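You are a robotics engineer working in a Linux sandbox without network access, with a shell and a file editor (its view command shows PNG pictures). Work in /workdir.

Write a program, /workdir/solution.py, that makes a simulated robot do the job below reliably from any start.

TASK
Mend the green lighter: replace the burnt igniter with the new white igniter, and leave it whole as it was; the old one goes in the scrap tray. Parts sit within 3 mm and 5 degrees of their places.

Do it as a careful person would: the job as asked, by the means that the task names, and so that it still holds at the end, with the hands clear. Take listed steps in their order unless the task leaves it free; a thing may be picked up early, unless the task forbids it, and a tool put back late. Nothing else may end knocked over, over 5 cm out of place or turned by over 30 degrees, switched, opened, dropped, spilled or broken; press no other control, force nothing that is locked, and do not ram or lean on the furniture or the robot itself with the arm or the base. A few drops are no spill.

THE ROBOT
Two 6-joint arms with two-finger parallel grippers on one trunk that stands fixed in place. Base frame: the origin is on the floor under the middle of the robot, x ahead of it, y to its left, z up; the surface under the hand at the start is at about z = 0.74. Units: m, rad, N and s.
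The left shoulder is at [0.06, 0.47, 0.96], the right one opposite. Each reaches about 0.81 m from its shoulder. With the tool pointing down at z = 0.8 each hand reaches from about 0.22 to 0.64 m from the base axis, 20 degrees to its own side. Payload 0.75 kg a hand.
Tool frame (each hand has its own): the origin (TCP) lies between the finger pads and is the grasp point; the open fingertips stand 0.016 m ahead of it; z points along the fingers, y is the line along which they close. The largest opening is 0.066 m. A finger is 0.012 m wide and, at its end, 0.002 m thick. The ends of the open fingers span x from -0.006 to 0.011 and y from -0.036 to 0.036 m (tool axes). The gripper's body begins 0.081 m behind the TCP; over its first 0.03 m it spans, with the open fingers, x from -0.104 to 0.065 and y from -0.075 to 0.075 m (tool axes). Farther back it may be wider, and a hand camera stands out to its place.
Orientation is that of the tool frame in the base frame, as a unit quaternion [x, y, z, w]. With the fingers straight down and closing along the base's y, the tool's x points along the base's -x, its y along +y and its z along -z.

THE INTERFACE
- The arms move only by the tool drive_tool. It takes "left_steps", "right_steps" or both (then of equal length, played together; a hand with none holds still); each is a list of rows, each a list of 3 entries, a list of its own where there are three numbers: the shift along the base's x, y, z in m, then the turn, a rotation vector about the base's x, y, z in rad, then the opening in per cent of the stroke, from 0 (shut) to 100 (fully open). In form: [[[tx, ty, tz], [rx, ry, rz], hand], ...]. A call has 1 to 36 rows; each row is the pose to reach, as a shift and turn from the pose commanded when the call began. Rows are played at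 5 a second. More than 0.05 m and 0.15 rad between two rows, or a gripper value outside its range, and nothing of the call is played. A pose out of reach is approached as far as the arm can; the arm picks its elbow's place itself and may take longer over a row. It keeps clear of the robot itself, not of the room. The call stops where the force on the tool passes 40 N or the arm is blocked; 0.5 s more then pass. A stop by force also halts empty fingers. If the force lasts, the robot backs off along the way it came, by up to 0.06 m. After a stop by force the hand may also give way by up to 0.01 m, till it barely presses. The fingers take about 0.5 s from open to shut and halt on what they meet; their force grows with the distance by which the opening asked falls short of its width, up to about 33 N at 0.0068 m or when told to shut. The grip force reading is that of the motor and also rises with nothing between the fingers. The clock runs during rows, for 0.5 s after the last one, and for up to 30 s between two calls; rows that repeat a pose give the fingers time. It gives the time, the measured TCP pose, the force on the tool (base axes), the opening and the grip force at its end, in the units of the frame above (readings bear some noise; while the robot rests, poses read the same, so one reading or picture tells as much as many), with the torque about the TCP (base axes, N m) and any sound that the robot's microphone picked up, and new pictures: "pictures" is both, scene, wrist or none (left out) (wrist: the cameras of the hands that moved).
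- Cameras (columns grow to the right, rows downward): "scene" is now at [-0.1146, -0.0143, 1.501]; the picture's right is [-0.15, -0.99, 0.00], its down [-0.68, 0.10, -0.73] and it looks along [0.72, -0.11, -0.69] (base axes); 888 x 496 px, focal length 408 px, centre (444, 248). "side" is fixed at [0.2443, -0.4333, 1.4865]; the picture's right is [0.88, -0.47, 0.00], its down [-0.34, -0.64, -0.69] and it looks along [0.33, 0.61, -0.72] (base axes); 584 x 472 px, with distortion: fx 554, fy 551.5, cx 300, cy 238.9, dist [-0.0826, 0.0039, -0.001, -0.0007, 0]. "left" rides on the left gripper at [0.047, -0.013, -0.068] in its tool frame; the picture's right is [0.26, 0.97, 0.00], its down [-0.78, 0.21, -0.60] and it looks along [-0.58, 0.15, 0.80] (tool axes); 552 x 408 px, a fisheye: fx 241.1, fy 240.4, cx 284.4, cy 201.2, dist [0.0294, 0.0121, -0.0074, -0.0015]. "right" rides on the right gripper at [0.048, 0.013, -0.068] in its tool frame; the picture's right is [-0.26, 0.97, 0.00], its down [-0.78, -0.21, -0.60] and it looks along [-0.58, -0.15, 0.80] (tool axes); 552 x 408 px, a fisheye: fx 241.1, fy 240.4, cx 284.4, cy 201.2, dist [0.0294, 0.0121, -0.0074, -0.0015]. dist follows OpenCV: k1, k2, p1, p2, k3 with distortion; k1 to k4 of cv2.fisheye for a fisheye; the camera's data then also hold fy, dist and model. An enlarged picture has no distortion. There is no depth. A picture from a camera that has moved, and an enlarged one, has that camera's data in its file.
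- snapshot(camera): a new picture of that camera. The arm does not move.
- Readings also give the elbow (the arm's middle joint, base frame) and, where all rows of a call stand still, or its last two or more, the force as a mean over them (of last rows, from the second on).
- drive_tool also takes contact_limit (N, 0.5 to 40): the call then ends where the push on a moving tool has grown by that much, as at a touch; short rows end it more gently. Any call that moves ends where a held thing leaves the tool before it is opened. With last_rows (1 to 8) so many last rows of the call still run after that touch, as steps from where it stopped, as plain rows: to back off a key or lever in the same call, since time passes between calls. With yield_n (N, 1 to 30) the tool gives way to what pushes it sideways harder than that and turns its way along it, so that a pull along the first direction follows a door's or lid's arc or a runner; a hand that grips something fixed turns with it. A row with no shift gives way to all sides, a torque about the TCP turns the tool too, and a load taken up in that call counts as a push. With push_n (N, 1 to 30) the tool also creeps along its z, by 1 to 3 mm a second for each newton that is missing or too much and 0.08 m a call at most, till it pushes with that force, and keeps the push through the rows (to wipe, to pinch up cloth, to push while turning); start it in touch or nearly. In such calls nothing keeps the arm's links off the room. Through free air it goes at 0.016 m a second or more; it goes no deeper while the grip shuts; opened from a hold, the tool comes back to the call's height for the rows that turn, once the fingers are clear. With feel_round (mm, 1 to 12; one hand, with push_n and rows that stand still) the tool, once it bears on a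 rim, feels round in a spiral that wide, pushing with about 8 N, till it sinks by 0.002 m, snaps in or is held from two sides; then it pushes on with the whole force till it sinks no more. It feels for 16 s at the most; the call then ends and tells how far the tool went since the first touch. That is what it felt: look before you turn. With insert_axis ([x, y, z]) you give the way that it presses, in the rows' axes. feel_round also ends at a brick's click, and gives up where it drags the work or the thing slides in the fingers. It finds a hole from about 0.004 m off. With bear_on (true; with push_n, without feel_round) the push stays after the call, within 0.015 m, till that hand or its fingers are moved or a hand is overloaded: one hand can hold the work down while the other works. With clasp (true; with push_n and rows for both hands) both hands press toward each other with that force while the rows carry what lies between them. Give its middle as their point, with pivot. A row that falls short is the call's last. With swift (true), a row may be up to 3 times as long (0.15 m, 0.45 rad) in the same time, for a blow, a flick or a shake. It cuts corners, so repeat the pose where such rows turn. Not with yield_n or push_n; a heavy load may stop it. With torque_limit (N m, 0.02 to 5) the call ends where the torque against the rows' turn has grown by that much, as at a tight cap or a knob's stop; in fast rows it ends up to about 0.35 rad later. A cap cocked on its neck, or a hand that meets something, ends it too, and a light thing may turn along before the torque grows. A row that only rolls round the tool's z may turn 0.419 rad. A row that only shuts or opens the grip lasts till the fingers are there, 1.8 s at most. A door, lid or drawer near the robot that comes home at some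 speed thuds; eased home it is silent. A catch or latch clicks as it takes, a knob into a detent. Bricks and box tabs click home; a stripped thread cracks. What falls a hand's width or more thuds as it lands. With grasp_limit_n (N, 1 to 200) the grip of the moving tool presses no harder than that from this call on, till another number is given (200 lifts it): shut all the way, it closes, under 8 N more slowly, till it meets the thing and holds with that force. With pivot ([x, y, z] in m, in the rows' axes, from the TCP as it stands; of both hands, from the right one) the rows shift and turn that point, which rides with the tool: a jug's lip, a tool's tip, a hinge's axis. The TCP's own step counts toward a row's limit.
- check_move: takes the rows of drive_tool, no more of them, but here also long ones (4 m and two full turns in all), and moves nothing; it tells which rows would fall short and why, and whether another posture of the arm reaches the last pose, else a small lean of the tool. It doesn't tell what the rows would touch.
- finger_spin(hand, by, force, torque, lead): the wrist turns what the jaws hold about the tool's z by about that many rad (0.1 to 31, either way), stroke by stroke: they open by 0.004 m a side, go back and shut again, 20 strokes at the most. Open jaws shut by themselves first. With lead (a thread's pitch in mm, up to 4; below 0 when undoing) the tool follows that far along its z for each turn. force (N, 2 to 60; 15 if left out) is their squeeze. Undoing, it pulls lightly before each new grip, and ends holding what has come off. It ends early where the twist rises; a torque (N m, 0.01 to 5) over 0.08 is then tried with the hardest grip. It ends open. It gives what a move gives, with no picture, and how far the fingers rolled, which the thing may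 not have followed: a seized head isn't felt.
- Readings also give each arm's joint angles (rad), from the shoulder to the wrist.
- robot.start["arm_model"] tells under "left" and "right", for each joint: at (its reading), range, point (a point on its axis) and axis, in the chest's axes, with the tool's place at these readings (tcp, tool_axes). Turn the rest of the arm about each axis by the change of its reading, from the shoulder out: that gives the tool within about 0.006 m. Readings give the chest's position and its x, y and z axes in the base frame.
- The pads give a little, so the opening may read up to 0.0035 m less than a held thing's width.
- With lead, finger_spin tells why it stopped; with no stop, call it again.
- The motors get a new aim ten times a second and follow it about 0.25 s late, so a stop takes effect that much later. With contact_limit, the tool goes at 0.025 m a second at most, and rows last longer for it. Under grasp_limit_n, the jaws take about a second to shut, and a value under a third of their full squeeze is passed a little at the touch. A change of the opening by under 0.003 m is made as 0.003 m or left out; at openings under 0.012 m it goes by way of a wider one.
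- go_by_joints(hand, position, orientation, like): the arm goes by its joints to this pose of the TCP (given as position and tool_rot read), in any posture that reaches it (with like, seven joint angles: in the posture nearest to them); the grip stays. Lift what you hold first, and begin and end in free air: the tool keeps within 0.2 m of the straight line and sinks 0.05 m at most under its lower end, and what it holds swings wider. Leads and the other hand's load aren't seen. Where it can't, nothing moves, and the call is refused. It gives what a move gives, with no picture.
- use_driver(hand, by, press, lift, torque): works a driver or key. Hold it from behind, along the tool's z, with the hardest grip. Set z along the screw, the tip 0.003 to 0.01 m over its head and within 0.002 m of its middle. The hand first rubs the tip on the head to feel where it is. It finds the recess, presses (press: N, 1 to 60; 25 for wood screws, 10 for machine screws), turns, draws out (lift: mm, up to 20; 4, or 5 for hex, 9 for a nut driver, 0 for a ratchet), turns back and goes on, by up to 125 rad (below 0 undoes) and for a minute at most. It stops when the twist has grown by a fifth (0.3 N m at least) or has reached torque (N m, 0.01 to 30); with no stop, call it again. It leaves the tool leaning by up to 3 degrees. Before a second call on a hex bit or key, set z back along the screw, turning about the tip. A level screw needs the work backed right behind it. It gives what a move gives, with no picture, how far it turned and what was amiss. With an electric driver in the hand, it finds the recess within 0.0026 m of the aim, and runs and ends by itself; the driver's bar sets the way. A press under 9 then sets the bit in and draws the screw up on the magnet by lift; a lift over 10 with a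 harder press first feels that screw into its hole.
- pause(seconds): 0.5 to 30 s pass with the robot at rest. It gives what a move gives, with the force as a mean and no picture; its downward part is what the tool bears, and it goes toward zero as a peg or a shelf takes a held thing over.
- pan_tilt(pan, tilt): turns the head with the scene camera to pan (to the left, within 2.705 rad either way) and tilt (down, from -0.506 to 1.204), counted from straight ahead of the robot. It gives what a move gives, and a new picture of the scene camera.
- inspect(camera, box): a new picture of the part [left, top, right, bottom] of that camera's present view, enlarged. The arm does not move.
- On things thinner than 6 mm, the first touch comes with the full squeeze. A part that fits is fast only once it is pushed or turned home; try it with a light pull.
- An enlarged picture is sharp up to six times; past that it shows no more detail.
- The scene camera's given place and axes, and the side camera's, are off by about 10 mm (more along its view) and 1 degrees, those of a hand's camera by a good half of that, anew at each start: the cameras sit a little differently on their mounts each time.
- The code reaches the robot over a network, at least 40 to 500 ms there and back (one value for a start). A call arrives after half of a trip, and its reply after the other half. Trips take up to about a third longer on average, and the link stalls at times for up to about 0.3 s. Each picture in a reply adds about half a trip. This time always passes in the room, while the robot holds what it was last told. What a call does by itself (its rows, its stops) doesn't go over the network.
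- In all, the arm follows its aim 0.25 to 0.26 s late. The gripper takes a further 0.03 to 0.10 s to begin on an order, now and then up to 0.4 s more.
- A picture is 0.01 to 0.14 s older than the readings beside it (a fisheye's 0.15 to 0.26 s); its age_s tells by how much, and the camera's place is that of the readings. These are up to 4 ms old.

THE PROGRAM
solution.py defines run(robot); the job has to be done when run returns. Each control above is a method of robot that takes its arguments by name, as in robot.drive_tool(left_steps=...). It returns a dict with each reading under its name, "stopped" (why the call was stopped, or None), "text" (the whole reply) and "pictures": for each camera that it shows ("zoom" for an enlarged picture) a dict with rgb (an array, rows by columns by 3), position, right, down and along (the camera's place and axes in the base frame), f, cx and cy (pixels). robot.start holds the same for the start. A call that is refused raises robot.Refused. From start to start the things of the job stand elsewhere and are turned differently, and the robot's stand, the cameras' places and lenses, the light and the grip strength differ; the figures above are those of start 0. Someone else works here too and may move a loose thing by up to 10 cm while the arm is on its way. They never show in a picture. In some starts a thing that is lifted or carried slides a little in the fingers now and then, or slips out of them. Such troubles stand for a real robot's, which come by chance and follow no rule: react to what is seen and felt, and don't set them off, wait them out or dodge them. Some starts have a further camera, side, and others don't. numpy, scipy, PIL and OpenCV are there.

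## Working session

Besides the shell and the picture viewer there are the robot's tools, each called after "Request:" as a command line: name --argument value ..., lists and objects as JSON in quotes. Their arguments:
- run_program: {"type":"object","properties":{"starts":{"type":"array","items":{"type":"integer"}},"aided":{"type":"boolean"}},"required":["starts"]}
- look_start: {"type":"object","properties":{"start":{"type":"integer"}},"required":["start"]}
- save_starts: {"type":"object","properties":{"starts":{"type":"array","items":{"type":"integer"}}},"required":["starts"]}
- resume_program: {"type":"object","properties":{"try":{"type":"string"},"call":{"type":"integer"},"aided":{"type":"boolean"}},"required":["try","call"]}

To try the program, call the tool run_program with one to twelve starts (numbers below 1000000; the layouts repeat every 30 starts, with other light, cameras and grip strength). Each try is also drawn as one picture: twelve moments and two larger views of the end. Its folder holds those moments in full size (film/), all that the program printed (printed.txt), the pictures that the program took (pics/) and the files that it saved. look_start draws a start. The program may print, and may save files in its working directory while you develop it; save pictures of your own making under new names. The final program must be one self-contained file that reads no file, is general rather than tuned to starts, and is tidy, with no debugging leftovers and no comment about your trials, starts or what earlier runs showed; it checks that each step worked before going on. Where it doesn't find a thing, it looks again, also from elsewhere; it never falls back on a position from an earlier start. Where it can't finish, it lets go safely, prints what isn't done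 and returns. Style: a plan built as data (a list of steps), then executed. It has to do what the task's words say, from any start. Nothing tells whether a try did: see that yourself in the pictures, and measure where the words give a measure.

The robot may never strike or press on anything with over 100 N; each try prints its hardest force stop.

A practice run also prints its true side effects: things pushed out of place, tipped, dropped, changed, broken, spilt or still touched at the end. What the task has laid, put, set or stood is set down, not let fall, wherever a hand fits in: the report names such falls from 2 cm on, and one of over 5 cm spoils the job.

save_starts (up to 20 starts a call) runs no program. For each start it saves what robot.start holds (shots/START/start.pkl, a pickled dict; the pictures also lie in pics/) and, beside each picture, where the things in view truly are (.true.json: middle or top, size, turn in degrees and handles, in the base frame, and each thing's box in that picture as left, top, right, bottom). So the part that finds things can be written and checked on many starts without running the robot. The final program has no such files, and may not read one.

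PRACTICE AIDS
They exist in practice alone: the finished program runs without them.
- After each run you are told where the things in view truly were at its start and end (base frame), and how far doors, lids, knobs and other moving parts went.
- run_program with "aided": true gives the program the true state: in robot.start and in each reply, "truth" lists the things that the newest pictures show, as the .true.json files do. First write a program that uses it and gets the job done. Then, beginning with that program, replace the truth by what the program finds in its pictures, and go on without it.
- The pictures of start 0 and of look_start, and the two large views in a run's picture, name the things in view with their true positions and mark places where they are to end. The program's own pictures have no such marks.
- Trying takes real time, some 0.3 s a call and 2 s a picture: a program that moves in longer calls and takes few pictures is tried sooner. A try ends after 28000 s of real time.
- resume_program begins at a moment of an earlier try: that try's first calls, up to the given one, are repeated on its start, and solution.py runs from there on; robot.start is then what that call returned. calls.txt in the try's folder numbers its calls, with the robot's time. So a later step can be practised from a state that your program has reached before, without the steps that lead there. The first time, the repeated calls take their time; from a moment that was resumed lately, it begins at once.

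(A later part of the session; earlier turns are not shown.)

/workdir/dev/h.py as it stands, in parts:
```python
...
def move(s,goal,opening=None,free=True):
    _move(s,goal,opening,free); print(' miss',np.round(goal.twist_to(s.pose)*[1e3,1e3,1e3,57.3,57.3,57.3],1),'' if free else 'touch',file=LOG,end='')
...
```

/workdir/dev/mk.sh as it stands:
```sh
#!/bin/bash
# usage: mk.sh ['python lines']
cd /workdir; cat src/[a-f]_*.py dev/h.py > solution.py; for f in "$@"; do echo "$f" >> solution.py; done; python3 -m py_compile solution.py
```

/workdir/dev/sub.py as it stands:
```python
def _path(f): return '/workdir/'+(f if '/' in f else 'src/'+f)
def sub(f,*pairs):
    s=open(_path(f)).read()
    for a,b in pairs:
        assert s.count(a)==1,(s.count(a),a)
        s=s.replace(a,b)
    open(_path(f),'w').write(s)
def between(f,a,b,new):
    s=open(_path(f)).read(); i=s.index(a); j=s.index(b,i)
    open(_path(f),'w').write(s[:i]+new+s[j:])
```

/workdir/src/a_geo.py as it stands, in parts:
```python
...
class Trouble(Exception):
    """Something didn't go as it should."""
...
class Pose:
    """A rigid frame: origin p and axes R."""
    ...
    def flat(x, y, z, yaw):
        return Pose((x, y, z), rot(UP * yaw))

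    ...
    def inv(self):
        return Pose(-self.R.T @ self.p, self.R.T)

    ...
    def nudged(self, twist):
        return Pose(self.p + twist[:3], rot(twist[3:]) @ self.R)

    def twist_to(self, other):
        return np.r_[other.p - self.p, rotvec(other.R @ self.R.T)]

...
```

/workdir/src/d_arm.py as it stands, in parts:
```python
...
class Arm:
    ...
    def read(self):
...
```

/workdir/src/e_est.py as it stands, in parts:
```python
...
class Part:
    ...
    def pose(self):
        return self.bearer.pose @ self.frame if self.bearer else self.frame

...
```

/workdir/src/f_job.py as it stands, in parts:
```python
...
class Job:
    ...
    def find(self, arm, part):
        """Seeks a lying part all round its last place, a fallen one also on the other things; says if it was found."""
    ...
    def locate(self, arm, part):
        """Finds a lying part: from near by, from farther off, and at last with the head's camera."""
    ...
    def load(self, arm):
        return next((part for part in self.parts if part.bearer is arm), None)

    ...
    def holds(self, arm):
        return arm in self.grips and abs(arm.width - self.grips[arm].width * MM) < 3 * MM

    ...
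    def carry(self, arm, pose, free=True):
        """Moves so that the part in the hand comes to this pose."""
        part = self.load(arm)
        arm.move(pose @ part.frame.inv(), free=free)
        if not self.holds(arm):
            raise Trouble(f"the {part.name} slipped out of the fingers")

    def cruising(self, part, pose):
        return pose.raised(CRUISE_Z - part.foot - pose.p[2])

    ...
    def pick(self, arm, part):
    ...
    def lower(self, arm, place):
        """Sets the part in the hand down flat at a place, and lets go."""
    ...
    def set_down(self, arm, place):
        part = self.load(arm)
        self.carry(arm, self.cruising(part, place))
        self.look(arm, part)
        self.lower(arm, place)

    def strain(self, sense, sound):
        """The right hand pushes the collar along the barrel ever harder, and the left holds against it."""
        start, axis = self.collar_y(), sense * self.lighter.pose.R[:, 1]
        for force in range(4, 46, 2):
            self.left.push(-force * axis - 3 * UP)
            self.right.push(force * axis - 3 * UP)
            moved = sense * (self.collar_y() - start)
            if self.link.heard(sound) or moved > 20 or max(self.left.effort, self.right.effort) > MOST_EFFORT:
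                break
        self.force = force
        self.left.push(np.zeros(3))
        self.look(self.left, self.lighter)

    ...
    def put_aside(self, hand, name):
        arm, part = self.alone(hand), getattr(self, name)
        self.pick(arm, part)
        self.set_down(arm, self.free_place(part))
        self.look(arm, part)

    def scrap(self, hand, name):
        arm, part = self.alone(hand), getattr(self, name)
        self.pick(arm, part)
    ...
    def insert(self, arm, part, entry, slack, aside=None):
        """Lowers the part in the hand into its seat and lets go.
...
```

View /workdir/runs/068_start38/film.png

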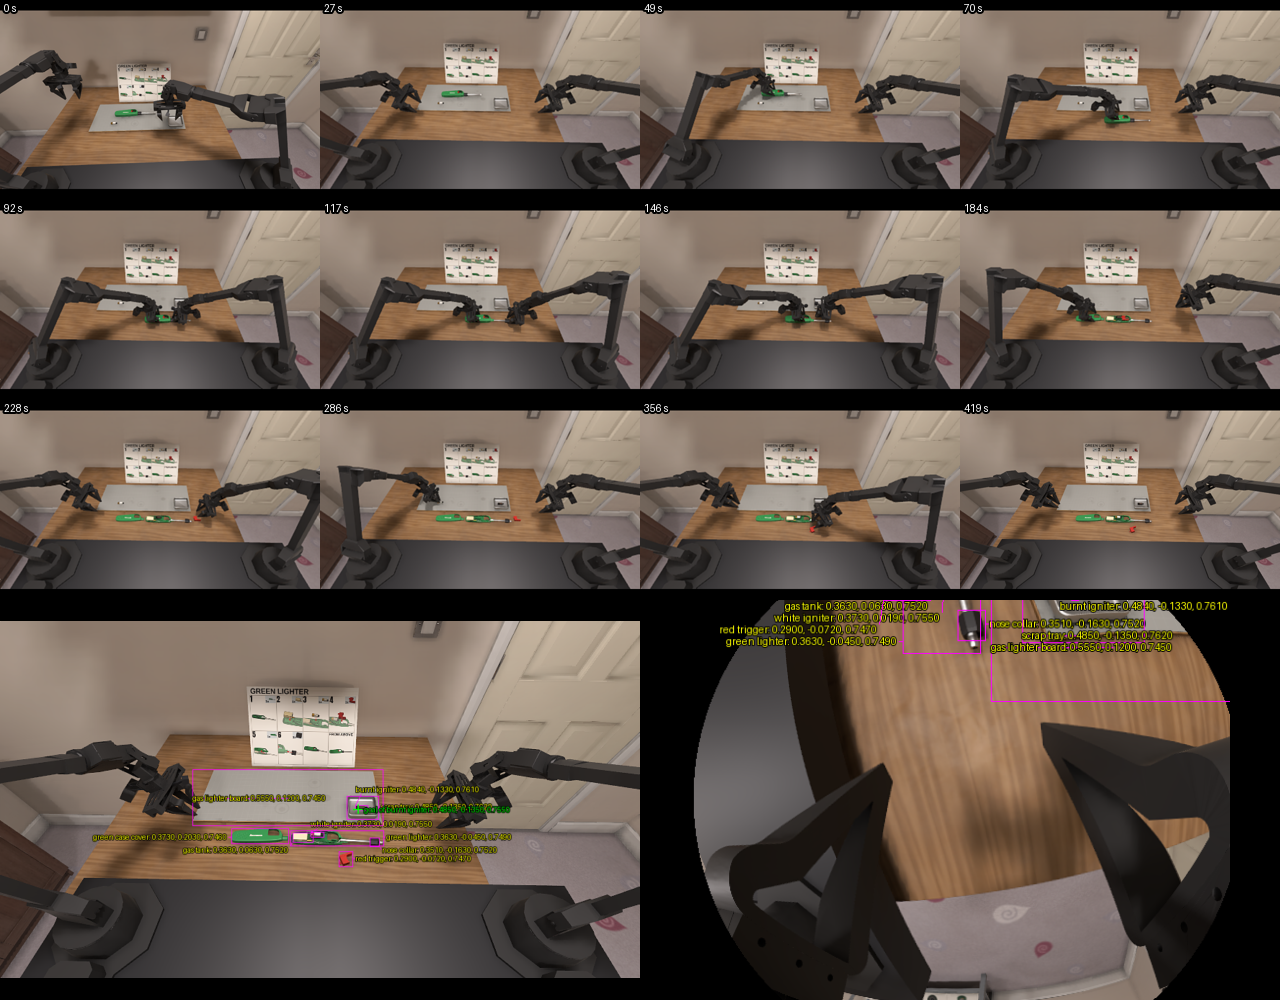

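```bash
cd /workdir; for r in runs/0[3-6]*; do [ -f $r/printed.txt ] && { t=$(grep -E 'TROUBLE' $r/printed.txt | cut -c1-110 | head -2 | tr '\n' '|'); [ -n "$t" ] && echo "${r#runs/} $t"; }; done | tail -40; ls runs | wc -l; grep -l 'left the tool' runs/*/log.txt
```

```text
038_start1 TROUBLE 1 call 26 a move was stopped: stopped in row 10 (left hand): the held thing left the tool; the command|
039_start0 TROUBLE 3 call 96 the lighter isn't where it should be|TROUBLE 6 call 194 the scrap tray can't be made out|
039_start1 TROUBLE 3 call 92 the lighter isn't where it should be|TROUBLE 3 call 103 the lighter isn't where it should be|
040_start0 TROUBLE 3 call 86 the lighter isn't where it should be|TROUBLE 3 call 99 the lighter isn't where it should be|
040_start1 TROUBLE 3 call 92 the lighter isn't where it should be|TROUBLE 3 call 105 the lighter isn't where it should be|
041_start0 TROUBLE 8 call 204 the trigger isn't where it should be|TROUBLE 8 call 230 the trigger isn't between the jaws|
041_start1 TROUBLE 8 call 222 the trigger isn't where it should be|TROUBLE 8 call 318 the trigger doesn't go into its seat|
043_start0 TROUBLE 6 call 163 the burnt igniter isn't between the jaws|TROUBLE 7 call 275 the new igniter doesn't go into its seat|
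043_start1 TROUBLE 7 call 250 the new igniter doesn't go into its seat|TROUBLE 10 call 375 the collar isn't where it should be|
044_start1 TROUBLE 9 call 278 the cover isn't where it should be|
045_start2 TROUBLE 1 call 28 a move was stopped: stopped in row 6 (left hand): the held thing left the tool; the commande|
045_start3 TROUBLE 1 call 32 a move was stopped: stopped in row 4 (left hand): the held thing left the tool; the commande|TROUBLE 1 call 54 a move was stopped: stopped in row 2 (left hand): the held thing left the tool; the commande|
045_start4 TROUBLE 7 call 285 the new igniter doesn't go into its seat|
045_start5 TROUBLE 3 call 116 the cover doesn't come off|TROUBLE 3 call 154 the cover doesn't come off|
050_start3 TROUBLE 3 call 164 the cover doesn't come off|
053_start8 TROUBLE 1 call 33 the lighter isn't where it should be|TROUBLE 1 call 62 the lighter isn't where it should be|
054_start3 TROUBLE 3 call 117 the cover doesn't come off|
054_start7 TROUBLE 3 call 119 the cover doesn't come off|TROUBLE 3 call 181 a move was stopped: stopped in row 2 (left hand): the held thing left the tool; the command|
054_start8 TROUBLE 8 call 218 the trigger isn't where it should be|
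054_start9 TROUBLE 7 call 229 the new igniter doesn't lie in its seat|TROUBLE 8 call 339 the trigger doesn't go into its seat|
058_start9 TROUBLE 8 call 361 the trigger doesn't go into its seat|
059_start11 TROUBLE 1 call 31 a move was stopped: stopped in row 3 (left hand): the held thing left the tool; the commande|
060_start16 TROUBLE 1 call 42 dropped on purpose|TROUBLE 3 call 154 dropped on purpose|
060_start17 TROUBLE 1 call 34 dropped on purpose|TROUBLE 1 call 52 a move was stopped: stopped in row 2 (left hand): the held thing left the tool; the commande|
061_start16 TROUBLE 9 call 450 dropped on purpose|TROUBLE 9 call 470 the left hand doesn't get to the cover|
062_start16 TROUBLE 9 call 450 dropped on purpose|TROUBLE 9 call 482 the left hand doesn't get to the cover|
063_start16 TROUBLE 9 call 450 dropped on purpose|TROUBLE 9 call 486 the cover isn't where it should be|
065_start19 TROUBLE 7 call 196 the new igniter isn't where it should be|
065_start32 TROUBLE 10 call 347 the collar doesn't snap on|TROUBLE 10 call 370 the collar isn't where it should be|
065_start33 TROUBLE 11 call 425 a move was stopped: stopped in row 3 (left hand): the held thing left the tool; the comman|
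067_start32 TROUBLE 10 call 332 the collar doesn't snap on|
068_start38 TROUBLE 8 call 224 the trigger isn't where it should be|TROUBLE 8 call 245 a move was stopped: stopped in row 11 (right hand): the held thing left the tool; the comma|
106
runs/038_start1/log.txt
runs/045_start2/log.txt
runs/045_start3/log.txt
runs/054_start7/log.txt
runs/059_start11/log.txt
runs/060_start17/log.txt
runs/065_start33/log.txt
runs/068_start38/log.txt
runs/068_start39/log.txt
```

```bash
cd /workdir; grep -B12 -A6 'left the tool' runs/065_start33/log.txt | cut -c1-250 | head -40; cat runs/068_start38/calls.txt | sed -n '240,247p' | cut -c1-300
```

```text
    fit[205] #416 L lighter r4 ok 0.99 n181 chi0 d[0.2 0.3 0.0 -0.0 -0.0 0.1] tipd[-0.0 -0.0 -0.0] [373.8 -43.6 740.0][0.0 0.0 -6.7]
    fit[206] #416 L board r6 ok 1.00 n38 chi0 d[0.1 -0.0 0.1 -0.0 -0.0 0.0] tipd[-0.1 0.0 -0.0] 
  #417 t432 L n2 tip[380.1 7.8 759.3] F[-1 1 -6] w66.0  e[-3 -28 -20 -6 2 11] miss [0.9 -0.3 -0.8 -0.0 -0.1 -0.3] 
  #418 t434 L n2 tip[376.9 11.1 748.0] F[2 -2 3] w66.0  e[1 18 -25 -12 10 14] miss [-2.3 2.9 -3.0 0.0 0.1 0.0] 
  #419 t434 L n2 tip[381.5 5.1 748.7] F[-8 9 3] w66.0  e[1 13 -32 -18 12 18] miss [2.3 -3.1 1.7 -0.6 -0.3 0.1] 
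    fit[207] #420 L lighter r4 ok 0.99 n177 chi0 d[0.3 -0.5 0.0 0.0 -0.0 -0.1] tipd[-0.0 0.0 -0.0] [374.0 -44.1 740.0][0.0 -0.0 -6.7]
    fit[208] #420 L board r6 ok 1.00 n38 chi2 d[0.4 -0.1 0.2 -0.0 -0.0 -0.0] tipd[-0.3 0.0 -0.1] 
  #421 t436 L n5 tip[381.0 4.6 748.6] F[-6 5 2] w49.6  e[0 12 -30 -15 10 13]
    fit[209] #422 L lighter(held) r4 ok 0.99 n164 chi2 d[1.3 -0.4 0.1 0.0 0.4 -0.2] tipd[0.0 0.0 0.0] [375.1 -44.5 740.1][0.0 0.4 -6.9]
    fit[210] #422 L board r6 ok 1.00 n31 chi2 d[-0.3 0.1 -0.3 0.0 0.0 -0.0] tipd[0.3 -0.1 0.2] 
  #423 t438 L n2 tip[381.6 3.9 750.1] F[-2 2 -6] w49.6  e[0 -34 -21 -12 5 13] miss [0.2 -0.6 -2.8 0.2 0.2 -0.1] touch
  #424 t438 L n2 tip[381.9 4.7 757.8] F[3 -4 -6] w49.3  e[0 -34 -9 -5 3 10] miss [0.5 0.2 -3.0 0.4 0.0 -0.2] touch
  #425 t440 L n3 tip[381.4 4.6 792.1] F[-3 3 1] w0.0 stopped in row 3 (left hand): the held thing left the tool; the commanded pose is now the measured one
   TRUTH white ign [387 14 755] y-99 t0 | green cas [380 7 760] y-99 t0 | nose coll [359 -77 753] y171 t90 | scrap tra [485 -135 762] y-90 t0 | green lig [371 -48 749] y-99 t0 | red trigg [377 -23 753] y-98 t0 | gas tank [365 61 752] y-95 t0 | burnt 
!!! TROUBLE a move was stopped: stopped in row 3 (left hand): the held thing left the tool; the commanded pose is now the measured one
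  #426 t443 L n5 tip[381.6 4.8 791.9] F[0 1 0] w12.1  e[0 0 0 2 0 0]
  #427 t444 L n2 tip[388.7 -1.4 811.4] F[-1 2 -4] w12.1  e[0 -30 -1 0 2 -7] miss [7.1 -6.2 7.5 -0.6 -0.9 0.6] touch
  #428 t445 L n2 tip[387.5 -0.8 819.5] F[8 -11 -4] w12.1  e[-5 -26 7 -4 9 -1] miss [5.9 -5.6 7.5 -0.8 -0.9 0.4] 
=== 11 put the lighter back (call 428)
  #429 t446 L n4 tip[384.6 52.1 854.8] F[8 -9 -3] w66.0  e[-8 -30 20 0 -5 -4] miss [1.3 -2.3 1.8 0.1 -0.2 -0.1] 
    fit[211] #430 L board r11 ok 1.00 n125 chi0 d[-0.6 0.4 -0.4 0.0 0.1 0.0] tipd[0.4 -0.3 0.1] 
240 339.1 s drive_tool
241 339.5 s snapshot
242 341.0 s drive_tool
243 342.2 s drive_tool
244 343.7 s drive_tool
245 347.3 s drive_tool
246 349.4 s drive_tool
247 350.6 s drive_tool
```

```bash
cd /workdir; grep -B14 -A8 'left the tool' runs/068_start39/log.txt | cut -c1-250 | head -40; for r in 038_start1 045_start2 045_start3 059_start11 060_start17; do echo $r; grep -B3 -A1 'n[0-9]* tip.*left the tool' runs/$r/log.txt | cut -c1-200; done
```

```text
    fit[50] #105 R lighter r4 ok 0.93 n52 chi0 d[0.2 -0.9 -0.2 -0.0 -0.0 -0.0] tipd[-0.0 0.1 0.2] [371.3 -40.2 740.0][-0.0 0.0 -3.4]
    fit[51] #105 R board r6 ok 1.00 n25 chi0 d[-0.0 -0.0 -0.0 -0.0 0.0 -0.0] tipd[0.0 -0.0 0.0] 
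  #106 t127 R n2 tip[363.5 -85.0 776.9] F[2 2 4] w4.7  e[-13 34 2 81 -13 -90] miss [1.5 -1.2 -0.1 0.1 -0.2 -0.1] 
  #107 t128 R n2 tip[362.4 -83.4 767.9] F[-5 -4 4] w4.7  e[-10 33 -9 85 -12 -96] miss [0.4 0.3 -0.1 -0.0 -0.2 -0.0] 
  #108 t129 R n2 tip[363.1 -83.0 764.5] F[-4 -3 3] w4.7  e[-16 34 -9 84 -8 -94] miss [1.1 0.7 0.5 0.1 -0.4 -0.1] 
    fit[52] #109 R lighter r4 ok 1.00 n45 chi0 d[0.2 -0.1 0.2 0.0 0.0 -0.1] tipd[0.0 -0.0 -0.2] [371.6 -40.4 740.0][-0.0 0.0 -3.4]
    fit[53] #109 R board r6 ok 1.00 n21 chi0 d[0.3 -0.1 0.1 0.0 0.0 -0.0] tipd[-0.2 -0.0 -0.0] 
  #110 t130 R n2 tip[363.3 -83.7 760.3] F[-6 -7 7] w5.1  e[-14 38 -8 92 -19 -103] miss [0.3 -0.6 2.0 -0.1 0.1 -0.0] touch
  #111 t131 R n2 tip[363.9 -83.9 759.4] F[0 -2 17] w5.1  e[-11 56 6 82 -11 -101]
  #112 t132 R n2 tip[364.1 -84.1 759.1] F[0 -2 20] w5.1  e[-10 61 4 71 -6 -89]
  #113 t133 L n2 tip[375.3 -19.9 759.9] F[-1 -1 -9] w49.5  e[-6 -56 7 43 -31 -49]
  #114 t134 R n2 tip[364.3 -84.2 758.5] F[-1 -4 24] w5.1  e[-11 68 7 76 -6 -104]
  #115 t135 L n2 tip[375.8 -19.5 760.3] F[0 -1 -15] w49.5  e[-7 -61 5 50 -31 -47]
  #116 t136 R n2 tip[364.6 -83.9 758.7] F[4 0 22] w5.1 heard: pop e[-10 76 7 68 0 -89]
  #117 t137 L n2 tip[380.8 -24.7 774.8] F[3 -4 1] w49.5 stopped in row 2 (right hand): the held thing left the tool; the commanded pose is now the measured one
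  #118 t138 L n2 tip[377.0 -24.5 800.4] F[7 -9 -5] w49.5  e[-2 -28 5 7 3 -2] miss [2.5 -5.5 9.9 -2.4 -1.1 -0.4] 
  #119 t140 R n5 tip[364.2 -83.5 758.9] F[1 0 1] w5.1  e[0 1 0 0 0 0]
  #120 t141 R n2 tip[362.6 -79.2 764.7] F[3 3 -7] w5.1  e[3 -28 1 -3 -1 6] miss [-1.7 4.4 -6.2 1.5 0.2 1.1] touch
  #121 t142 R n3 tip[365.5 -82.2 782.8] F[-1 -2 -7] w5.1  e[4 -37 -7 -2 -1 8] miss [1.3 1.4 -10.2 1.3 0.6 0.9] 
  #122 t143 R n2 tip[366.3 -83.5 796.5] F[4 4 -6] w5.1  e[5 -29 4 1 3 1] miss [2.1 0.1 3.5 0.3 -0.4 -0.4] 
   TRUTH white ign [485 285 757] y-90 t0 | red trigg [375 -16 753] y-95 t0 | green cas [375 8 801] y-94 t8 | nose coll [354 -157 752] y-4 t90 | scrap tra [485 -135 762] y-90 t0 | green lig [370 -41 749] y-95 t0 |
   force 6
=== 4 put the cover aside (call 122)
038_start1
       miss [ 0.  -0.6 -2.2 -0.  -0.2 -0.1] touch
  #25 t51 L n2 tip[572.2 199.3 787.1] F[ 0  0 -6] w49.0 e[ -7  -7   1  38 -44 -39] 
       miss [-2.2  0.7 -3.9 -0.   0.4 -0.2] 
  #26 t54 L n13 tip[403.7  50.6 794.6] F[-4  3 -1] w0.0 e[0 0 0 0 0 0] stopped in row 10 (left hand): the held thing left the tool; the commanded pose is now the measured onestopped in row 10 (left ha
   TRUTH white ign [485 284 757] y-90 t0 | green cas [450  99 771] y-94 t0 | nose coll [436  13 764] y82 t90 | scrap tra [ 485 -135  762] y-90 t0 | green lig [445  43 760] y-94 t0 | gas light [813  86
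045_start2
  #25 t44 L n2 tip[569.4 196.6 758.6] F[6 -3 -7] w49.0  e[-5 -44 -3 26 1 -21] miss [0.5 0.6 -2.5 0.1 -0.1 0.0] touch
  #26 t45 L n2 tip[569.4 195.7 766.8] F[8 -3 -6] w49.0  e[-3 -43 -2 26 2 -25] miss [0.6 -0.2 -2.3 0.1 -0.1 0.2] touch
  #27 t46 L n2 tip[570.5 195.1 788.8] F[-1 0 -6] w49.0  e[-8 -47 -8 26 0 -22] miss [1.7 -0.8 -2.3 0.0 -0.2 -0.0] 
  #28 t48 L n13 tip[479.3 114.5 797.6] F[-4 0 -1] w0.0 stopped in row 6 (left hand): the held thing left the tool; the commanded pose is now the measured one
   TRUTH white ign [485 284 757] y-90 t0 | green cas [529 162 771] y-94 t0 | nose coll [517 77 764] y-4 t90 | scrap tra [485 -135 762] y-90 t0 | green lig [525 107 760] y-94 t0 | red trigg [530 131 76
045_start3
  #29 t57 L n2 tip[574.1 198.9 758.2] F[-2 1 -5] w49.1  e[-8 -37 -19 28 1 -17] miss [-0.8 0.6 -3.8 0.2 0.2 -0.1] touch
  #30 t59 L n2 tip[575.8 198.4 768.0] F[8 -3 -5] w49.1  e[-8 -36 -15 28 2 -17] miss [0.9 0.1 -2.0 0.1 -0.1 -0.1] touch
  #31 t60 L n2 tip[573.2 198.9 787.5] F[2 -1 -6] w49.1  e[-8 -38 -15 25 -3 -19] miss [-1.7 0.6 -4.5 0.1 0.6 -0.0] 
  #32 t62 L n13 tip[507.1 137.9 793.5] F[-4 1 0] w0.0 stopped in row 4 (left hand): the held thing left the tool; the commanded pose is now the measured one
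   TRUTH white ign [485 285 757] y-90 t0 | red trigg [557 160 764] y-92 t0 | green cas [556 190 771] y-92 t0 | nose coll [545 104 764] y85 t90 | scrap tra [485 -135 762] y-90 t0 | green lig [554 134 7
--
    fit[27] #51 L board r6 ok 1.00 n36 chi1 d[0.2 0.1 -0.2 0.0 -0.0 0.0] tipd[-0.2 -0.1 0.2] 
  #52 t88 L n2 tip[559.1 184.6 762.0] F[-2 1 -6] w49.1  e[3 -33 -9 -3 2 7] miss [0.9 -0.6 0.7 -0.1 -0.2 0.0] touch
  #53 t90 L n2 tip[558.8 184.5 769.7] F[11 -4 -6] w49.1  e[2 -33 5 0 2 4] miss [0.6 -0.7 0.5 0.0 -0.1 0.0] touch
  #54 t92 L n2 tip[559.7 184.6 793.6] F[-1 1 0] w0.0 stopped in row 2 (left hand): the held thing left the tool; the commanded pose is now the measured one
   TRUTH white ign [485 285 757] y-90 t0 | red trigg [556 158 764] y-95 t0 | green cas [557 188 771] y-95 t0 | nose coll [542 103 764] y82 t90 | scrap tra [485 -135 762] y-90 t0 | green lig [552 133 7
059_start11
    fit[15] #28 L board r6 ok 0.93 n38 chi0 d[0.1 0.0 -0.1 0.0 -0.0 -0.0] tipd[-0.1 -0.0 0.1] 
  #29 t47 L n2 tip[580.2 201.1 759.3] F[-3 1 -5] w49.0  e[-9 -46 0 24 -3 -25] miss [-0.1 0.1 -3.1 0.2 0.2 -0.0] touch
  #30 t48 L n2 tip[580.0 201.5 767.4] F[9 -3 -6] w49.0  e[-9 -42 2 23 5 -19] miss [-0.3 0.5 -3.0 0.1 -0.1 -0.1] touch
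  #31 t50 L n3 tip[580.3 200.5 792.3] F[-3 1 0] w0.0 stopped in row 3 (left hand): the held thing left the tool; the commanded pose is now the measured one
   TRUTH white ign [485 284 757] y-90 t0 | red trigg [572 173 764] y-93 t0 | green cas [571 203 771] y-93 t0 | nose coll [560 117 764] y84 t90 | scrap tra [485 -135 762] y-90 t0 | green lig [568 147 7
060_start17
    fit[25] #49 L board r6 NO 0.88 n7 chi0 d[0.0 0.0 0.0 -0.0 -0.0 0.0] tipd[0.0 0.0 0.0] 
  #50 t80 L n2 tip[446.9 76.3 769.8] F[6 -6 -7] w49.6  e[-8 -32 -13 31 8 -26] miss [0.7 -1.1 2.8 -0.3 -0.4 -0.2] touch
  #51 t81 L n2 tip[447.1 77.4 776.4] F[0 1 -6] w49.6  e[-9 -35 -20 34 6 -32] miss [0.9 -0.1 1.4 -0.1 -0.2 0.0] touch
  #52 t83 L n2 tip[449.0 75.8 795.2] F[0 0 1] w0.0 stopped in row 2 (left hand): the held thing left the tool; the commanded pose is now the measured one
   TRUTH white ign [485 284 757] y-90 t0 | red trigg [450 60 764] y-94 t0 | green cas [450 90 771] y-95 t0 | nose coll [436 5 764] y82 t90 | scrap tra [485 -135 762] y-90 t0 | green lig [445 34 760] y
```

```bash
cd /workdir; python3 - <<'E'
exec(open('dev/sub.py').read())
sub('f_job.py',
('''        self.pick(arm, part)
        self.locate(arm, self.tray)
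        spot = Pose.flat(*self.tray.pose.p, 0)
        self.carry(arm, self.cruising(part, spot))
        self.lower(arm, spot)
''','''        spot = lambda: Pose.flat(*self.tray.pose.p, 0)
        self.pick(arm, part)
        self.bring(arm, self.tray, spot)
        self.lower(arm, spot())
'''),
('''    def strain(self, sense, sound):
''','''    def bring(self, arm, goal, place):
        """Carries the part in the hand low to over its place on another thing, which may have been moved."""
        part = self.load(arm)
        self.carry(arm, self.cruising(part, place()))
        if not self.find(arm, goal):
            self.locate(arm, goal)
        self.carry(arm, self.cruising(part, place()))

    def strain(self, sense, sound):
'''),
('''        self.pick(arm, part)
        self.locate(arm, self.lighter)
        self.insert(arm, part, entry, slack)
''','''        self.pick(arm, part)
        self.bring(arm, self.lighter, lambda: self.lighter.pose @ part.seat)
        self.insert(arm, part, entry, slack)
'''))
E
grep -n "^    def find" -A16 src/f_job.py; bash dev/mk.sh "RESUME=('068_start38',6)" "LAST=8" && echo ok
```

```text
102:    def find(self, arm, part):
103-        """Seeks a lying part all round its last place, a fallen one also on the other things; says if it was found."""
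104-        picture, before = self.snapshot(arm), part.pose
105-        self.tracker.fit(arm, self.view(arm, picture, self.board), self.board, 11, 0.6)
106-        view = self.view(arm, picture, part)
107-        for sight, height in [(self.alone_in(view, part), 0.0)] + [(view, 0.011)] * part.fallen:
108-            pose = self.seek(sight, part, before(part.middle), 0.125, height)
109-            if pose:
110-                self.tracker.lay(part, pose, pose.p[2] + part.foot)
111-                if part is self.tray or self.refit(arm, picture, part):
112-                    return True
113-                self.lay(part, before)
114-        return False
115-
116-    def search(self, parts, centre, radius):
117-        """Seeks lying parts with the head's camera."""
118-        for arm in self.arms[::-1]:
ok
```

Request:
resume_program --try "068_start38" --call 159 --aided true

```text
start 38: the program ran to its end; ended at 384 s after 118 calls; force stops 0; side effects: gl shell was pushed out of place; picture: runs/069_start38/film.png
truly, at the start (base frame, m): white igniter middle [0.485, 0.284, 0.757], turned -90.0 degrees; red trigger middle [0.575, 0.171, 0.764], turned -90.0 degrees; green case cover middle [0.572, 0.202, 0.771], turned -90.0 degrees; nose collar middle [0.565, 0.116, 0.764], turned 88.0 degrees; scrap tray top [0.485, -0.135, 0.755], turned -90.0 degrees; scrap tray middle [0.485, -0.135, 0.762], turned -90.0 degrees; gas lighter board middle [0.555, 0.12, 0.745], turned -90.0 degrees; green lighter middle [0.572, 0.146, 0.76], turned -90.0 degrees
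truly, at the end (base frame, m): gas tank middle [0.362, 0.063, 0.752], turned -93.0 degrees; white igniter middle [0.373, 0.018, 0.755], turned -91.0 degrees; red trigger middle [0.369, -0.02, 0.753], turned -92.0 degrees; green case cover middle [0.373, 0.203, 0.746], turned -90.0 degrees; nose collar middle [0.352, -0.163, 0.752], turned -2.0 degrees; burnt igniter middle [0.484, -0.133, 0.761], turned -91.0 degrees; scrap tray top [0.485, -0.135, 0.755], turned -90.0 degrees; green lighter middle [0.365, -0.045, 0.749], turned -92.0 degrees; scrap tray middle [0.485, -0.135, 0.762], turned -90.0 degrees; gas lighter board middle [0.555, 0.12, 0.745], turned -90.0 degrees; gas lighter leaflet middle [0.81, 0.083, 0.873], turned -90.0 degrees
TROUBLE 8 call 227 the trigger isn't where it should be
6@159 7@186 8@220 9@277 cpu 7
```

```bash
cd /workdir; cut -c1-200 runs/069_start38/log.txt | grep -v ' board r' | grep -E -B1 -A3 'seek (scrap|lighter)|SEAT|===|off '| head -110
```

```text
=== 6 put the burnt igniter in the scrap tray (call 159)
  #160 t231 R n10 tip[361.9 -20.5 834.3] F[-7 -8 1] w65.8  e[-9 21 -11 51 -5 -49] miss [-2.1 -1.5 -8.2 -0.6 0.8 1.1] 
    seek lighter 0.95 [359.9 -46.4 740.0][0.0 0.0 -3.7]
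    fit[1] #161 R lighter r4 ok 0.99 n177 chi0 d[0.5 -1.0 0.4 0.1 0.0 0.6] tipd[0.0 0.1 -0.4] [360.4 -47.4 740.0][0.0 0.0 -3.1]
  #162 t234 R n3 tip[370.3 13.6 805.5] F[-7 -9 2] w21.5  e[-4 15 -1 49 -28 -48] miss [0.5 -2.1 -1.5 -0.5 0.7 0.1] 
    fit[2] #163 R lighter r4 ok 0.99 n128 chi0 d[0.1 0.3 0.1 -0.0 0.1 -0.0] tipd[-0.1 0.0 -0.1] [360.5 -47.1 740.0][0.0 0.0 -3.1]
--
  #175 t250 R n9 tip[482.7 -140.9 792.3] F[-9 -4 3] w10.8  e[-14 26 -26 36 11 -44] miss [-1.6 2.2 1.6 1.1 -0.6 -0.3] 
    seek scrap tray 0.68 [482.0 -135.2 751.0][0.0 0.0 1.2]
  #177 t252 R n2 tip[482.4 -134.0 790.9] F[-11 -7 2] w10.8  e[-9 23 -17 39 5 -38] miss [0.9 0.7 0.2 -0.2 -0.2 0.5] 
  #178 t254 R n2 tip[482.8 -135.2 775.4] F[2 1 3] w10.8  e[-11 21 -1 42 -7 -43] miss [1.3 -0.5 0.7 -0.0 0.2 0.1] 
  #179 t255 R n2 tip[482.4 -134.9 767.3] F[2 0 3] w10.8  e[-6 25 -3 43 -5 -49] miss [0.9 -0.2 1.5 0.0 0.0 -0.2] 
--
  #185 t264 R n4 tip[485.3 -167.9 857.3] F[11 6 -3] w66.0  e[-12 -25 11 32 -2 -37] miss [3.2 2.3 3.3 0.4 -0.4 0.3] 
    seek scrap tray 0.83 [482.0 -135.2 751.0][0.0 0.0 1.2]
   TRUTH white ign [485 284 757] y-90 t0 | red trigg [373 -228 747] y-90 t0 | green cas [373 203 746] y-90 t0 | nose coll [351 -163 752] y-3 t90 | green lig [364 -46 749] y-93 t0 | scrap tra [485 -135
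=== 7 fit the new igniter (call 186)
  #187 t268 R n10 tip[332.5 -299.0 911.2] F[8 3 -4] w66.0  e[-12 2 20 36 -15 -48] miss [2.5 1.0 11.2 0.5 -1.2 -0.1] 
  #188 t271 L n8 tip[476.3 325.5 838.7] F[-11 2 0] w65.7  e[-6 13 -9 27 -8 -22] miss [-2.8 5.8 -9.4 0.1 0.8 -0.3] 
    seek new igniter 0.88 [481.5 283.1 751.0][0.0 0.0 0.0]
--
  #203 t290 L n13 tip[369.1 17.3 789.8] F[-7 9 1] w10.7  e[-5 7 -6 35 -12 -36] miss [-0.7 0.2 -2.5 0.4 0.3 -0.1] 
    seek lighter 0.72 [361.6 -47.1 740.0][0.0 0.0 -3.7]
    fit[25] #204 L lighter r4 ok 0.99 n106 chi1 d[0.9 -0.0 -1.4 0.1 0.0 1.3] tipd[-0.4 -0.3 1.2] [362.1 -47.4 740.0][-0.0 0.0 -2.4]
  #205 t292 L n2 tip[370.1 17.1 792.5] F[8 -10 -5] w10.7  e[-5 -36 13 44 -26 -43] miss [-0.6 0.2 0.2 0.3 0.3 -0.0] 
  #206 t294 L n2 tip[369.9 17.2 792.8] F[6 -7 -3] w10.7  e[-5 -35 13 44 -29 -49] miss [-0.8 0.3 0.5 0.2 0.2 -0.0] 
--
    fit[33] #216 L lighter r4 ok 0.95 n103 chi1 d[0.3 0.7 -0.3 0.0 0.0 0.3] tipd[0.0 -0.1 0.3] [362.5 -47.1 740.0][-0.0 0.0 -2.0]
   SEAT [-0.1 -0.6 -0.1] [-0.1 -0.3 -0.1][2.1 -0.3 -0.1]
   TRUTH white ign [372 17 755] y-92 t1 | red trigg [373 -228 747] y-90 t0 | green cas [373 203 746] y-90 t0 | nose coll [351 -163 752] y-3 t90 | green lig [364 -46 749] y-92 t0 | scrap tra [485 -135 
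  #217 t307 L n5 tip[371.7 15.5 759.7] F[-1 3 4] w21.7  e[-5 6 -4 45 -13 -48]
  #218 t308 L n2 tip[372.1 14.5 772.5] F[-1 1 -6] w21.7  e[-6 -39 1 43 -15 -48] miss [0.4 -1.0 0.8 -0.0 -0.0 0.1] touch
--
   TRUTH white ign [373 17 755] y-92 t0 | red trigg [373 -228 747] y-90 t0 | green cas [373 203 746] y-90 t0 | nose coll [351 -163 752] y-3 t90 | green lig [364 -46 749] y-92 t0 | scrap tra [485 -135 
   off [0.2 -0.6 -0.0][-0.0 -0.0 0.6]
=== 8 fit the trigger (call 220)
  #221 t314 L n15 tip[331.4 336.2 908.4] F[5 -2 -3] w21.7  e[-16 -11 8 25 -7 -38] miss [1.4 -3.8 8.4 -0.8 -1.9 -0.2] 
  #222 t315 R n5 tip[366.0 -266.4 835.8] F[-7 -4 2] w66.0  e[-7 35 -16 36 -1 -45] miss [-5.7 -3.2 -9.2 -0.6 0.8 -0.3] 
    seek trigger 0.88 [368.4 -252.0 734.0][0.0 0.0 0.0]
--
  #230 t326 R n2 tip[373.6 -222.7 798.5] F[0 0 -6] w53.0  e[-15 -3 -10 50 6 -61] miss [1.9 0.4 1.1 0.1 -0.5 0.1] 
=== 8 fit the trigger (call 230)
  #231 t327 R n4 tip[374.4 -259.1 849.3] F[9 4 -4] w66.0  e[-18 3 3 37 7 -53] miss [2.4 3.4 4.2 0.8 -0.7 0.0] 
    seek trigger 0.45 None
  #233 t330 R n4 tip[352.4 -283.9 917.8] F[0 2 -7] w66.0  e[-23 -4 3 34 -8 -51] miss [0.6 3.5 2.7 0.3 0.2 0.7] 
--
  #260 t364 R n12 tip[359.3 -23.1 772.6] F[-7 -8 3] w29.8  e[-10 23 -16 52 -1 -58] miss [-6.0 -5.2 -21.2 -1.0 1.8 0.8] 
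    seek lighter 0.56 [362.8 -49.5 740.0][0.0 0.0 -1.2]
    fit[62] #261 R lighter r4 ok 0.99 n81 chi1 d[-0.9 3.8 0.1 0.0 -0.0 -1.0] tipd[0.1 -1.1 -0.1] [362.1 -46.8 740.0][-0.0 -0.0 -2.2]
  #262 t366 R n3 tip[369.1 -17.1 793.3] F[0 -1 -6] w29.8  e[-4 -28 3 57 -22 -58] miss [3.6 0.0 -0.4 -0.3 0.2 0.2] 
  #263 t367 R n2 tip[364.3 -17.6 793.7] F[2 3 -5] w29.8  e[-6 -26 12 62 -22 -59] miss [-1.2 -0.5 -0.0 -0.2 0.1 0.2] 
--
    fit[70] #273 R lighter r4 ok 0.99 n101 chi2 d[0.8 0.7 -0.4 -0.0 -0.0 0.4] tipd[-0.0 0.1 0.4] [363.0 -46.2 740.0][0.0 0.0 -1.7]
   SEAT [0.2 0.2 2.7] [-0.2 -2.0 5.6][-6.3 0.2 -0.7]
   TRUTH white ign [373 18 756] y-91 t4 | red trigg [368 -21 756] y-92 t7 | green cas [373 203 746] y-90 t0 | nose coll [351 -163 752] y-3 t90 | green lig [365 -45 749] y-92 t0 | scrap tra [485 -135 7
  #274 t380 R n5 tip[367.3 -16.3 762.7] F[0 0 0] w40.7  e[-13 24 -1 73 -21 -77]
  #275 t382 R n2 tip[366.6 -17.2 773.5] F[0 1 -5] w40.7  e[-12 -26 -1 62 -12 -61] miss [-0.7 -0.9 -1.2 -0.2 0.2 0.2] touch
--
   TRUTH white ign [373 18 755] y-91 t0 | red trigg [369 -20 753] y-92 t0 | green cas [373 203 746] y-90 t0 | nose coll [352 -163 752] y-2 t90 | green lig [365 -45 749] y-92 t0 | scrap tra [485 -135 7
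   off [0.5 0.6 0.2][0.0 0.0 -0.1]
```

```bash
cd /workdir; python3 - <<'E'
exec(open('dev/sub.py').read())
sub('f_job.py',
('''        spot = lambda: Pose.flat(*self.tray.pose.p, 0)
        self.pick(arm, part)
        self.bring(arm, self.tray, spot)
        self.lower(arm, spot())
''','''        self.pick(arm, part)
        self.bring(arm, self.tray, Pose())
        self.set_down(arm, self.tray.pose)
'''),
('''        self.bring(arm, self.lighter, lambda: self.lighter.pose @ part.seat)
''','''        self.bring(arm, self.lighter, part.seat)
'''),
('''        """Carries the part in the hand low to over its place on another thing, which may have been moved."""
        part = self.load(arm)
        self.carry(arm, self.cruising(part, place()))
        if not self.find(arm, goal):
            self.locate(arm, goal)
        self.carry(arm, self.cruising(part, place()))
''','''        """Carries the part in the hand to over a place on another thing, and finds that thing anew."""
        self.carry(arm, self.cruising(self.load(arm), goal.pose @ place))
        if not self.find(arm, goal):
            self.locate(arm, goal)
'''),
('''        """Moves so that the part in the hand comes to this pose."""
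        part = self.load(arm)
        arm.move(pose @ part.frame.inv(), free=free)
        if not self.holds(arm):
            raise Trouble(f"the {part.name} slipped out of the fingers")
''','''        """Brings the part in the hand to this pose, in legs short enough for the arm not to sag."""
        part = self.load(arm)
        start, twist = part.pose, part.pose.twist_to(pose)
        for share in np.linspace(0, 1, int(np.linalg.norm(twist[:3]) / 0.1) + 2)[1:]:
            arm.move(start.nudged(share * twist) @ part.frame.inv(), free=free)
            if not self.holds(arm):
                raise Trouble(f"the {part.name} slipped out of the fingers")
'''))
E
bash dev/mk.sh && echo ok; cp -r src old/src_070
```

```text
ok
```

Request:
run_program --starts '[38,40,41,42,43,44]' --aided true

```text
start 38: the program ran to its end; ended at 577 s after 419 calls; force stops 0; side effects: none; picture: runs/070_start38/film.png
truly, at the start (base frame, m): white igniter middle [0.485, 0.284, 0.757], turned -90.0 degrees; red trigger middle [0.575, 0.171, 0.764], turned -90.0 degrees; green case cover middle [0.572, 0.202, 0.771], turned -90.0 degrees; nose collar middle [0.565, 0.116, 0.764], turned 88.0 degrees; scrap tray top [0.485, -0.135, 0.755], turned -90.0 degrees; scrap tray middle [0.485, -0.135, 0.762], turned -90.0 degrees; gas lighter board middle [0.555, 0.12, 0.745], turned -90.0 degrees; green lighter middle [0.572, 0.146, 0.76], turned -90.0 degrees
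truly, at the end (base frame, m): white igniter middle [0.577, 0.21, 0.766], turned -91.0 degrees; red trigger middle [0.574, 0.171, 0.764], turned -89.0 degrees; green case cover middle [0.571, 0.202, 0.771], turned -90.0 degrees; nose collar middle [0.565, 0.115, 0.764], turned 180.0 degrees; burnt igniter middle [0.483, -0.135, 0.761], turned -90.0 degrees; scrap tray top [0.485, -0.135, 0.755], turned -90.0 degrees; scrap tray middle [0.485, -0.135, 0.762], turned -90.0 degrees; green lighter middle [0.572, 0.146, 0.76], turned -90.0 degrees; gas lighter board middle [0.555, 0.12, 0.745], turned -90.0 degrees
MENDED
0@0 1@12 2@38 f16 3@87 f10 4@122 5@134 6@161 7@192 8@223 9@281 f10 10@326 f18 11@391 12@418 cpu 20

start 40: the program ran to its end; ended at 722 s after 495 calls; force stops 0; side effects: none; picture: runs/070_start40/film.png
truly, at the start (base frame, m): white igniter middle [0.485, 0.284, 0.757], turned -90.0 degrees; red trigger middle [0.575, 0.171, 0.764], turned -90.0 degrees; green case cover middle [0.572, 0.202, 0.771], turned -90.0 degrees; nose collar middle [0.565, 0.116, 0.764], turned 88.0 degrees; scrap tray top [0.485, -0.135, 0.755], turned -90.0 degrees; scrap tray middle [0.485, -0.135, 0.762], turned -90.0 degrees; green lighter middle [0.572, 0.146, 0.76], turned -90.0 degrees; gas lighter board middle [0.555, 0.12, 0.745], turned -90.0 degrees
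truly, at the end (base frame, m): white igniter middle [0.578, 0.21, 0.766], turned -90.0 degrees; red trigger middle [0.574, 0.172, 0.764], turned -89.0 degrees; green case cover middle [0.572, 0.202, 0.771], turned -90.0 degrees; nose collar middle [0.565, 0.116, 0.764], turned 179.0 degrees; burnt igniter middle [0.485, -0.133, 0.761], turned -91.0 degrees; scrap tray top [0.485, -0.135, 0.755], turned -90.0 degrees; scrap tray middle [0.485, -0.135, 0.762], turned -90.0 degrees; green lighter middle [0.572, 0.146, 0.76], turned -90.0 degrees; gas lighter board middle [0.555, 0.12, 0.745], turned -90.0 degrees
TROUBLE 3 call 126 a move was stopped: stopped in row 2 (left hand): the held thing left the tool; the commanded pose is now the measured one
TROUBLE 4 call 149 a move was stopped: stopped in row 6 (left hand): the held thing left the tool; the commanded pose is now the measured one
TROUBLE 9 call 319 a move was stopped: stopped in row 5 (left hand): the held thing left the tool; the commanded pose is now the measured one
MENDED
0@0 1@12 2@38 f16 3@87 f6 4@133 5@178 6@205 7@234 8@269 9@300 f12 10@404 f20 11@466 12@494 cpu 23

start 41: the program ran to its end; ended at 460 s after 451 calls; force stops 0; side effects: none; picture: runs/070_start41/film.png
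truly, at the start (base frame, m): white igniter middle [0.485, 0.284, 0.757], turned -90.0 degrees; red trigger middle [0.575, 0.171, 0.764], turned -90.0 degrees; green case cover middle [0.572, 0.202, 0.771], turned -90.0 degrees; nose collar middle [0.565, 0.116, 0.764], turned 88.0 degrees; scrap tray top [0.485, -0.135, 0.755], turned -90.0 degrees; scrap tray middle [0.485, -0.135, 0.762], turned -90.0 degrees; gas lighter board middle [0.555, 0.12, 0.745], turned -90.0 degrees; green lighter middle [0.572, 0.146, 0.76], turned -90.0 degrees
truly, at the end (base frame, m): white igniter middle [0.578, 0.208, 0.766], turned -90.0 degrees; red trigger middle [0.574, 0.17, 0.764], turned -90.0 degrees; green case cover middle [0.572, 0.201, 0.771], turned -90.0 degrees; nose collar middle [0.565, 0.114, 0.764], turned 180.0 degrees; burnt igniter middle [0.484, -0.133, 0.761], turned -91.0 degrees; scrap tray top [0.485, -0.135, 0.755], turned -90.0 degrees; scrap tray middle [0.485, -0.135, 0.762], turned -90.0 degrees; green lighter middle [0.572, 0.145, 0.76], turned -90.0 degrees; gas lighter board middle [0.555, 0.12, 0.745], turned -90.0 degrees
MENDED
0@0 1@12 2@50 f16 3@99 f8 4@144 5@156 6@183 7@212 8@261 9@304 f12 10@349 f18 11@422 12@450 cpu 20

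start 42: the program ran to its end; ended at 456 s after 403 calls; force stops 0; side effects: none; picture: runs/070_start42/film.png
truly, at the start (base frame, m): white igniter middle [0.485, 0.284, 0.757], turned -90.0 degrees; red trigger middle [0.575, 0.171, 0.764], turned -90.0 degrees; green case cover middle [0.572, 0.202, 0.771], turned -90.0 degrees; nose collar middle [0.565, 0.116, 0.764], turned 88.0 degrees; scrap tray top [0.485, -0.135, 0.755], turned -90.0 degrees; scrap tray middle [0.485, -0.135, 0.762], turned -90.0 degrees; gas lighter board middle [0.555, 0.12, 0.745], turned -90.0 degrees; green lighter middle [0.572, 0.146, 0.76], turned -90.0 degrees
truly, at the end (base frame, m): white igniter middle [0.578, 0.209, 0.766], turned -90.0 degrees; red trigger middle [0.575, 0.171, 0.764], turned -90.0 degrees; green case cover middle [0.572, 0.201, 0.771], turned -90.0 degrees; nose collar middle [0.565, 0.115, 0.764], turned 178.0 degrees; burnt igniter middle [0.49, -0.136, 0.761], turned -88.0 degrees; scrap tray top [0.485, -0.135, 0.755], turned -90.0 degrees; scrap tray middle [0.485, -0.135, 0.762], turned -90.0 degrees; green lighter middle [0.572, 0.145, 0.76], turned -91.0 degrees; gas lighter board middle [0.555, 0.12, 0.745], turned -90.0 degrees
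MENDED
0@0 1@12 2@42 f16 3@91 f8 4@128 5@140 6@167 7@196 8@229 9@264 f16 10@310 f22 11@375 12@402 cpu 20

start 43: the program ran to its end; ended at 478 s after 394 calls; force stops 0; side effects: none; picture: runs/070_start43/film.png
truly, at the start (base frame, m): white igniter middle [0.485, 0.284, 0.757], turned -90.0 degrees; red trigger middle [0.575, 0.171, 0.764], turned -90.0 degrees; green case cover middle [0.572, 0.202, 0.771], turned -90.0 degrees; nose collar middle [0.565, 0.116, 0.764], turned 88.0 degrees; scrap tray top [0.485, -0.135, 0.755], turned -90.0 degrees; scrap tray middle [0.485, -0.135, 0.762], turned -90.0 degrees; gas lighter board middle [0.555, 0.12, 0.745], turned -90.0 degrees; green lighter middle [0.572, 0.146, 0.76], turned -90.0 degrees
truly, at the end (base frame, m): white igniter middle [0.578, 0.21, 0.766], turned -90.0 degrees; red trigger middle [0.575, 0.172, 0.764], turned -89.0 degrees; green case cover middle [0.572, 0.202, 0.771], turned -90.0 degrees; nose collar middle [0.565, 0.116, 0.764], turned 180.0 degrees; burnt igniter middle [0.489, -0.133, 0.761], turned -91.0 degrees; scrap tray top [0.485, -0.135, 0.755], turned -90.0 degrees; scrap tray middle [0.485, -0.135, 0.762], turned -90.0 degrees; green lighter middle [0.572, 0.146, 0.76], turned -90.0 degrees; gas lighter board middle [0.555, 0.12, 0.745], turned -90.0 degrees
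MENDED
0@0 1@12 2@38 f12 3@83 f10 4@118 5@129 6@156 7@186 8@221 9@258 f12 10@308 f14 11@365 12@393 cpu 18

start 44: the program ran to its end; ended at 527 s after 455 calls; force stops 1, the hardest at 40 N; side effects: none; picture: runs/070_start44/film.png
truly, at the start (base frame, m): white igniter middle [0.485, 0.284, 0.757], turned -90.0 degrees; red trigger middle [0.575, 0.171, 0.764], turned -90.0 degrees; green case cover middle [0.572, 0.202, 0.771], turned -90.0 degrees; nose collar middle [0.565, 0.116, 0.764], turned 88.0 degrees; scrap tray top [0.485, -0.135, 0.755], turned -90.0 degrees; scrap tray middle [0.485, -0.135, 0.762], turned -90.0 degrees; gas lighter board middle [0.555, 0.12, 0.745], turned -90.0 degrees; green lighter middle [0.572, 0.146, 0.76], turned -90.0 degrees
truly, at the end (base frame, m): white igniter middle [0.578, 0.211, 0.766], turned -90.0 degrees; red trigger middle [0.574, 0.172, 0.764], turned -89.0 degrees; green case cover middle [0.572, 0.202, 0.77], turned -90.0 degrees; nose collar middle [0.565, 0.116, 0.764], turned -180.0 degrees; burnt igniter middle [0.485, -0.133, 0.761], turned -91.0 degrees; scrap tray top [0.485, -0.135, 0.755], turned -90.0 degrees; scrap tray middle [0.485, -0.135, 0.762], turned -90.0 degrees; green lighter middle [0.572, 0.146, 0.76], turned -90.0 degrees; gas lighter board middle [0.555, 0.12, 0.745], turned -90.0 degrees
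TROUBLE 10 call 357 a move was stopped: stopped in row 2 (right hand): the force on the tool passed its limit at 40 N (the readings are from after the stop); the commanded pose is 
MENDED
0@0 1@12 2@39 f22 3@94 f10 4@133 5@145 6@172 7@202 8@237 9@276 f12 10@322 f20 11@427 12@454 cpu 22
```

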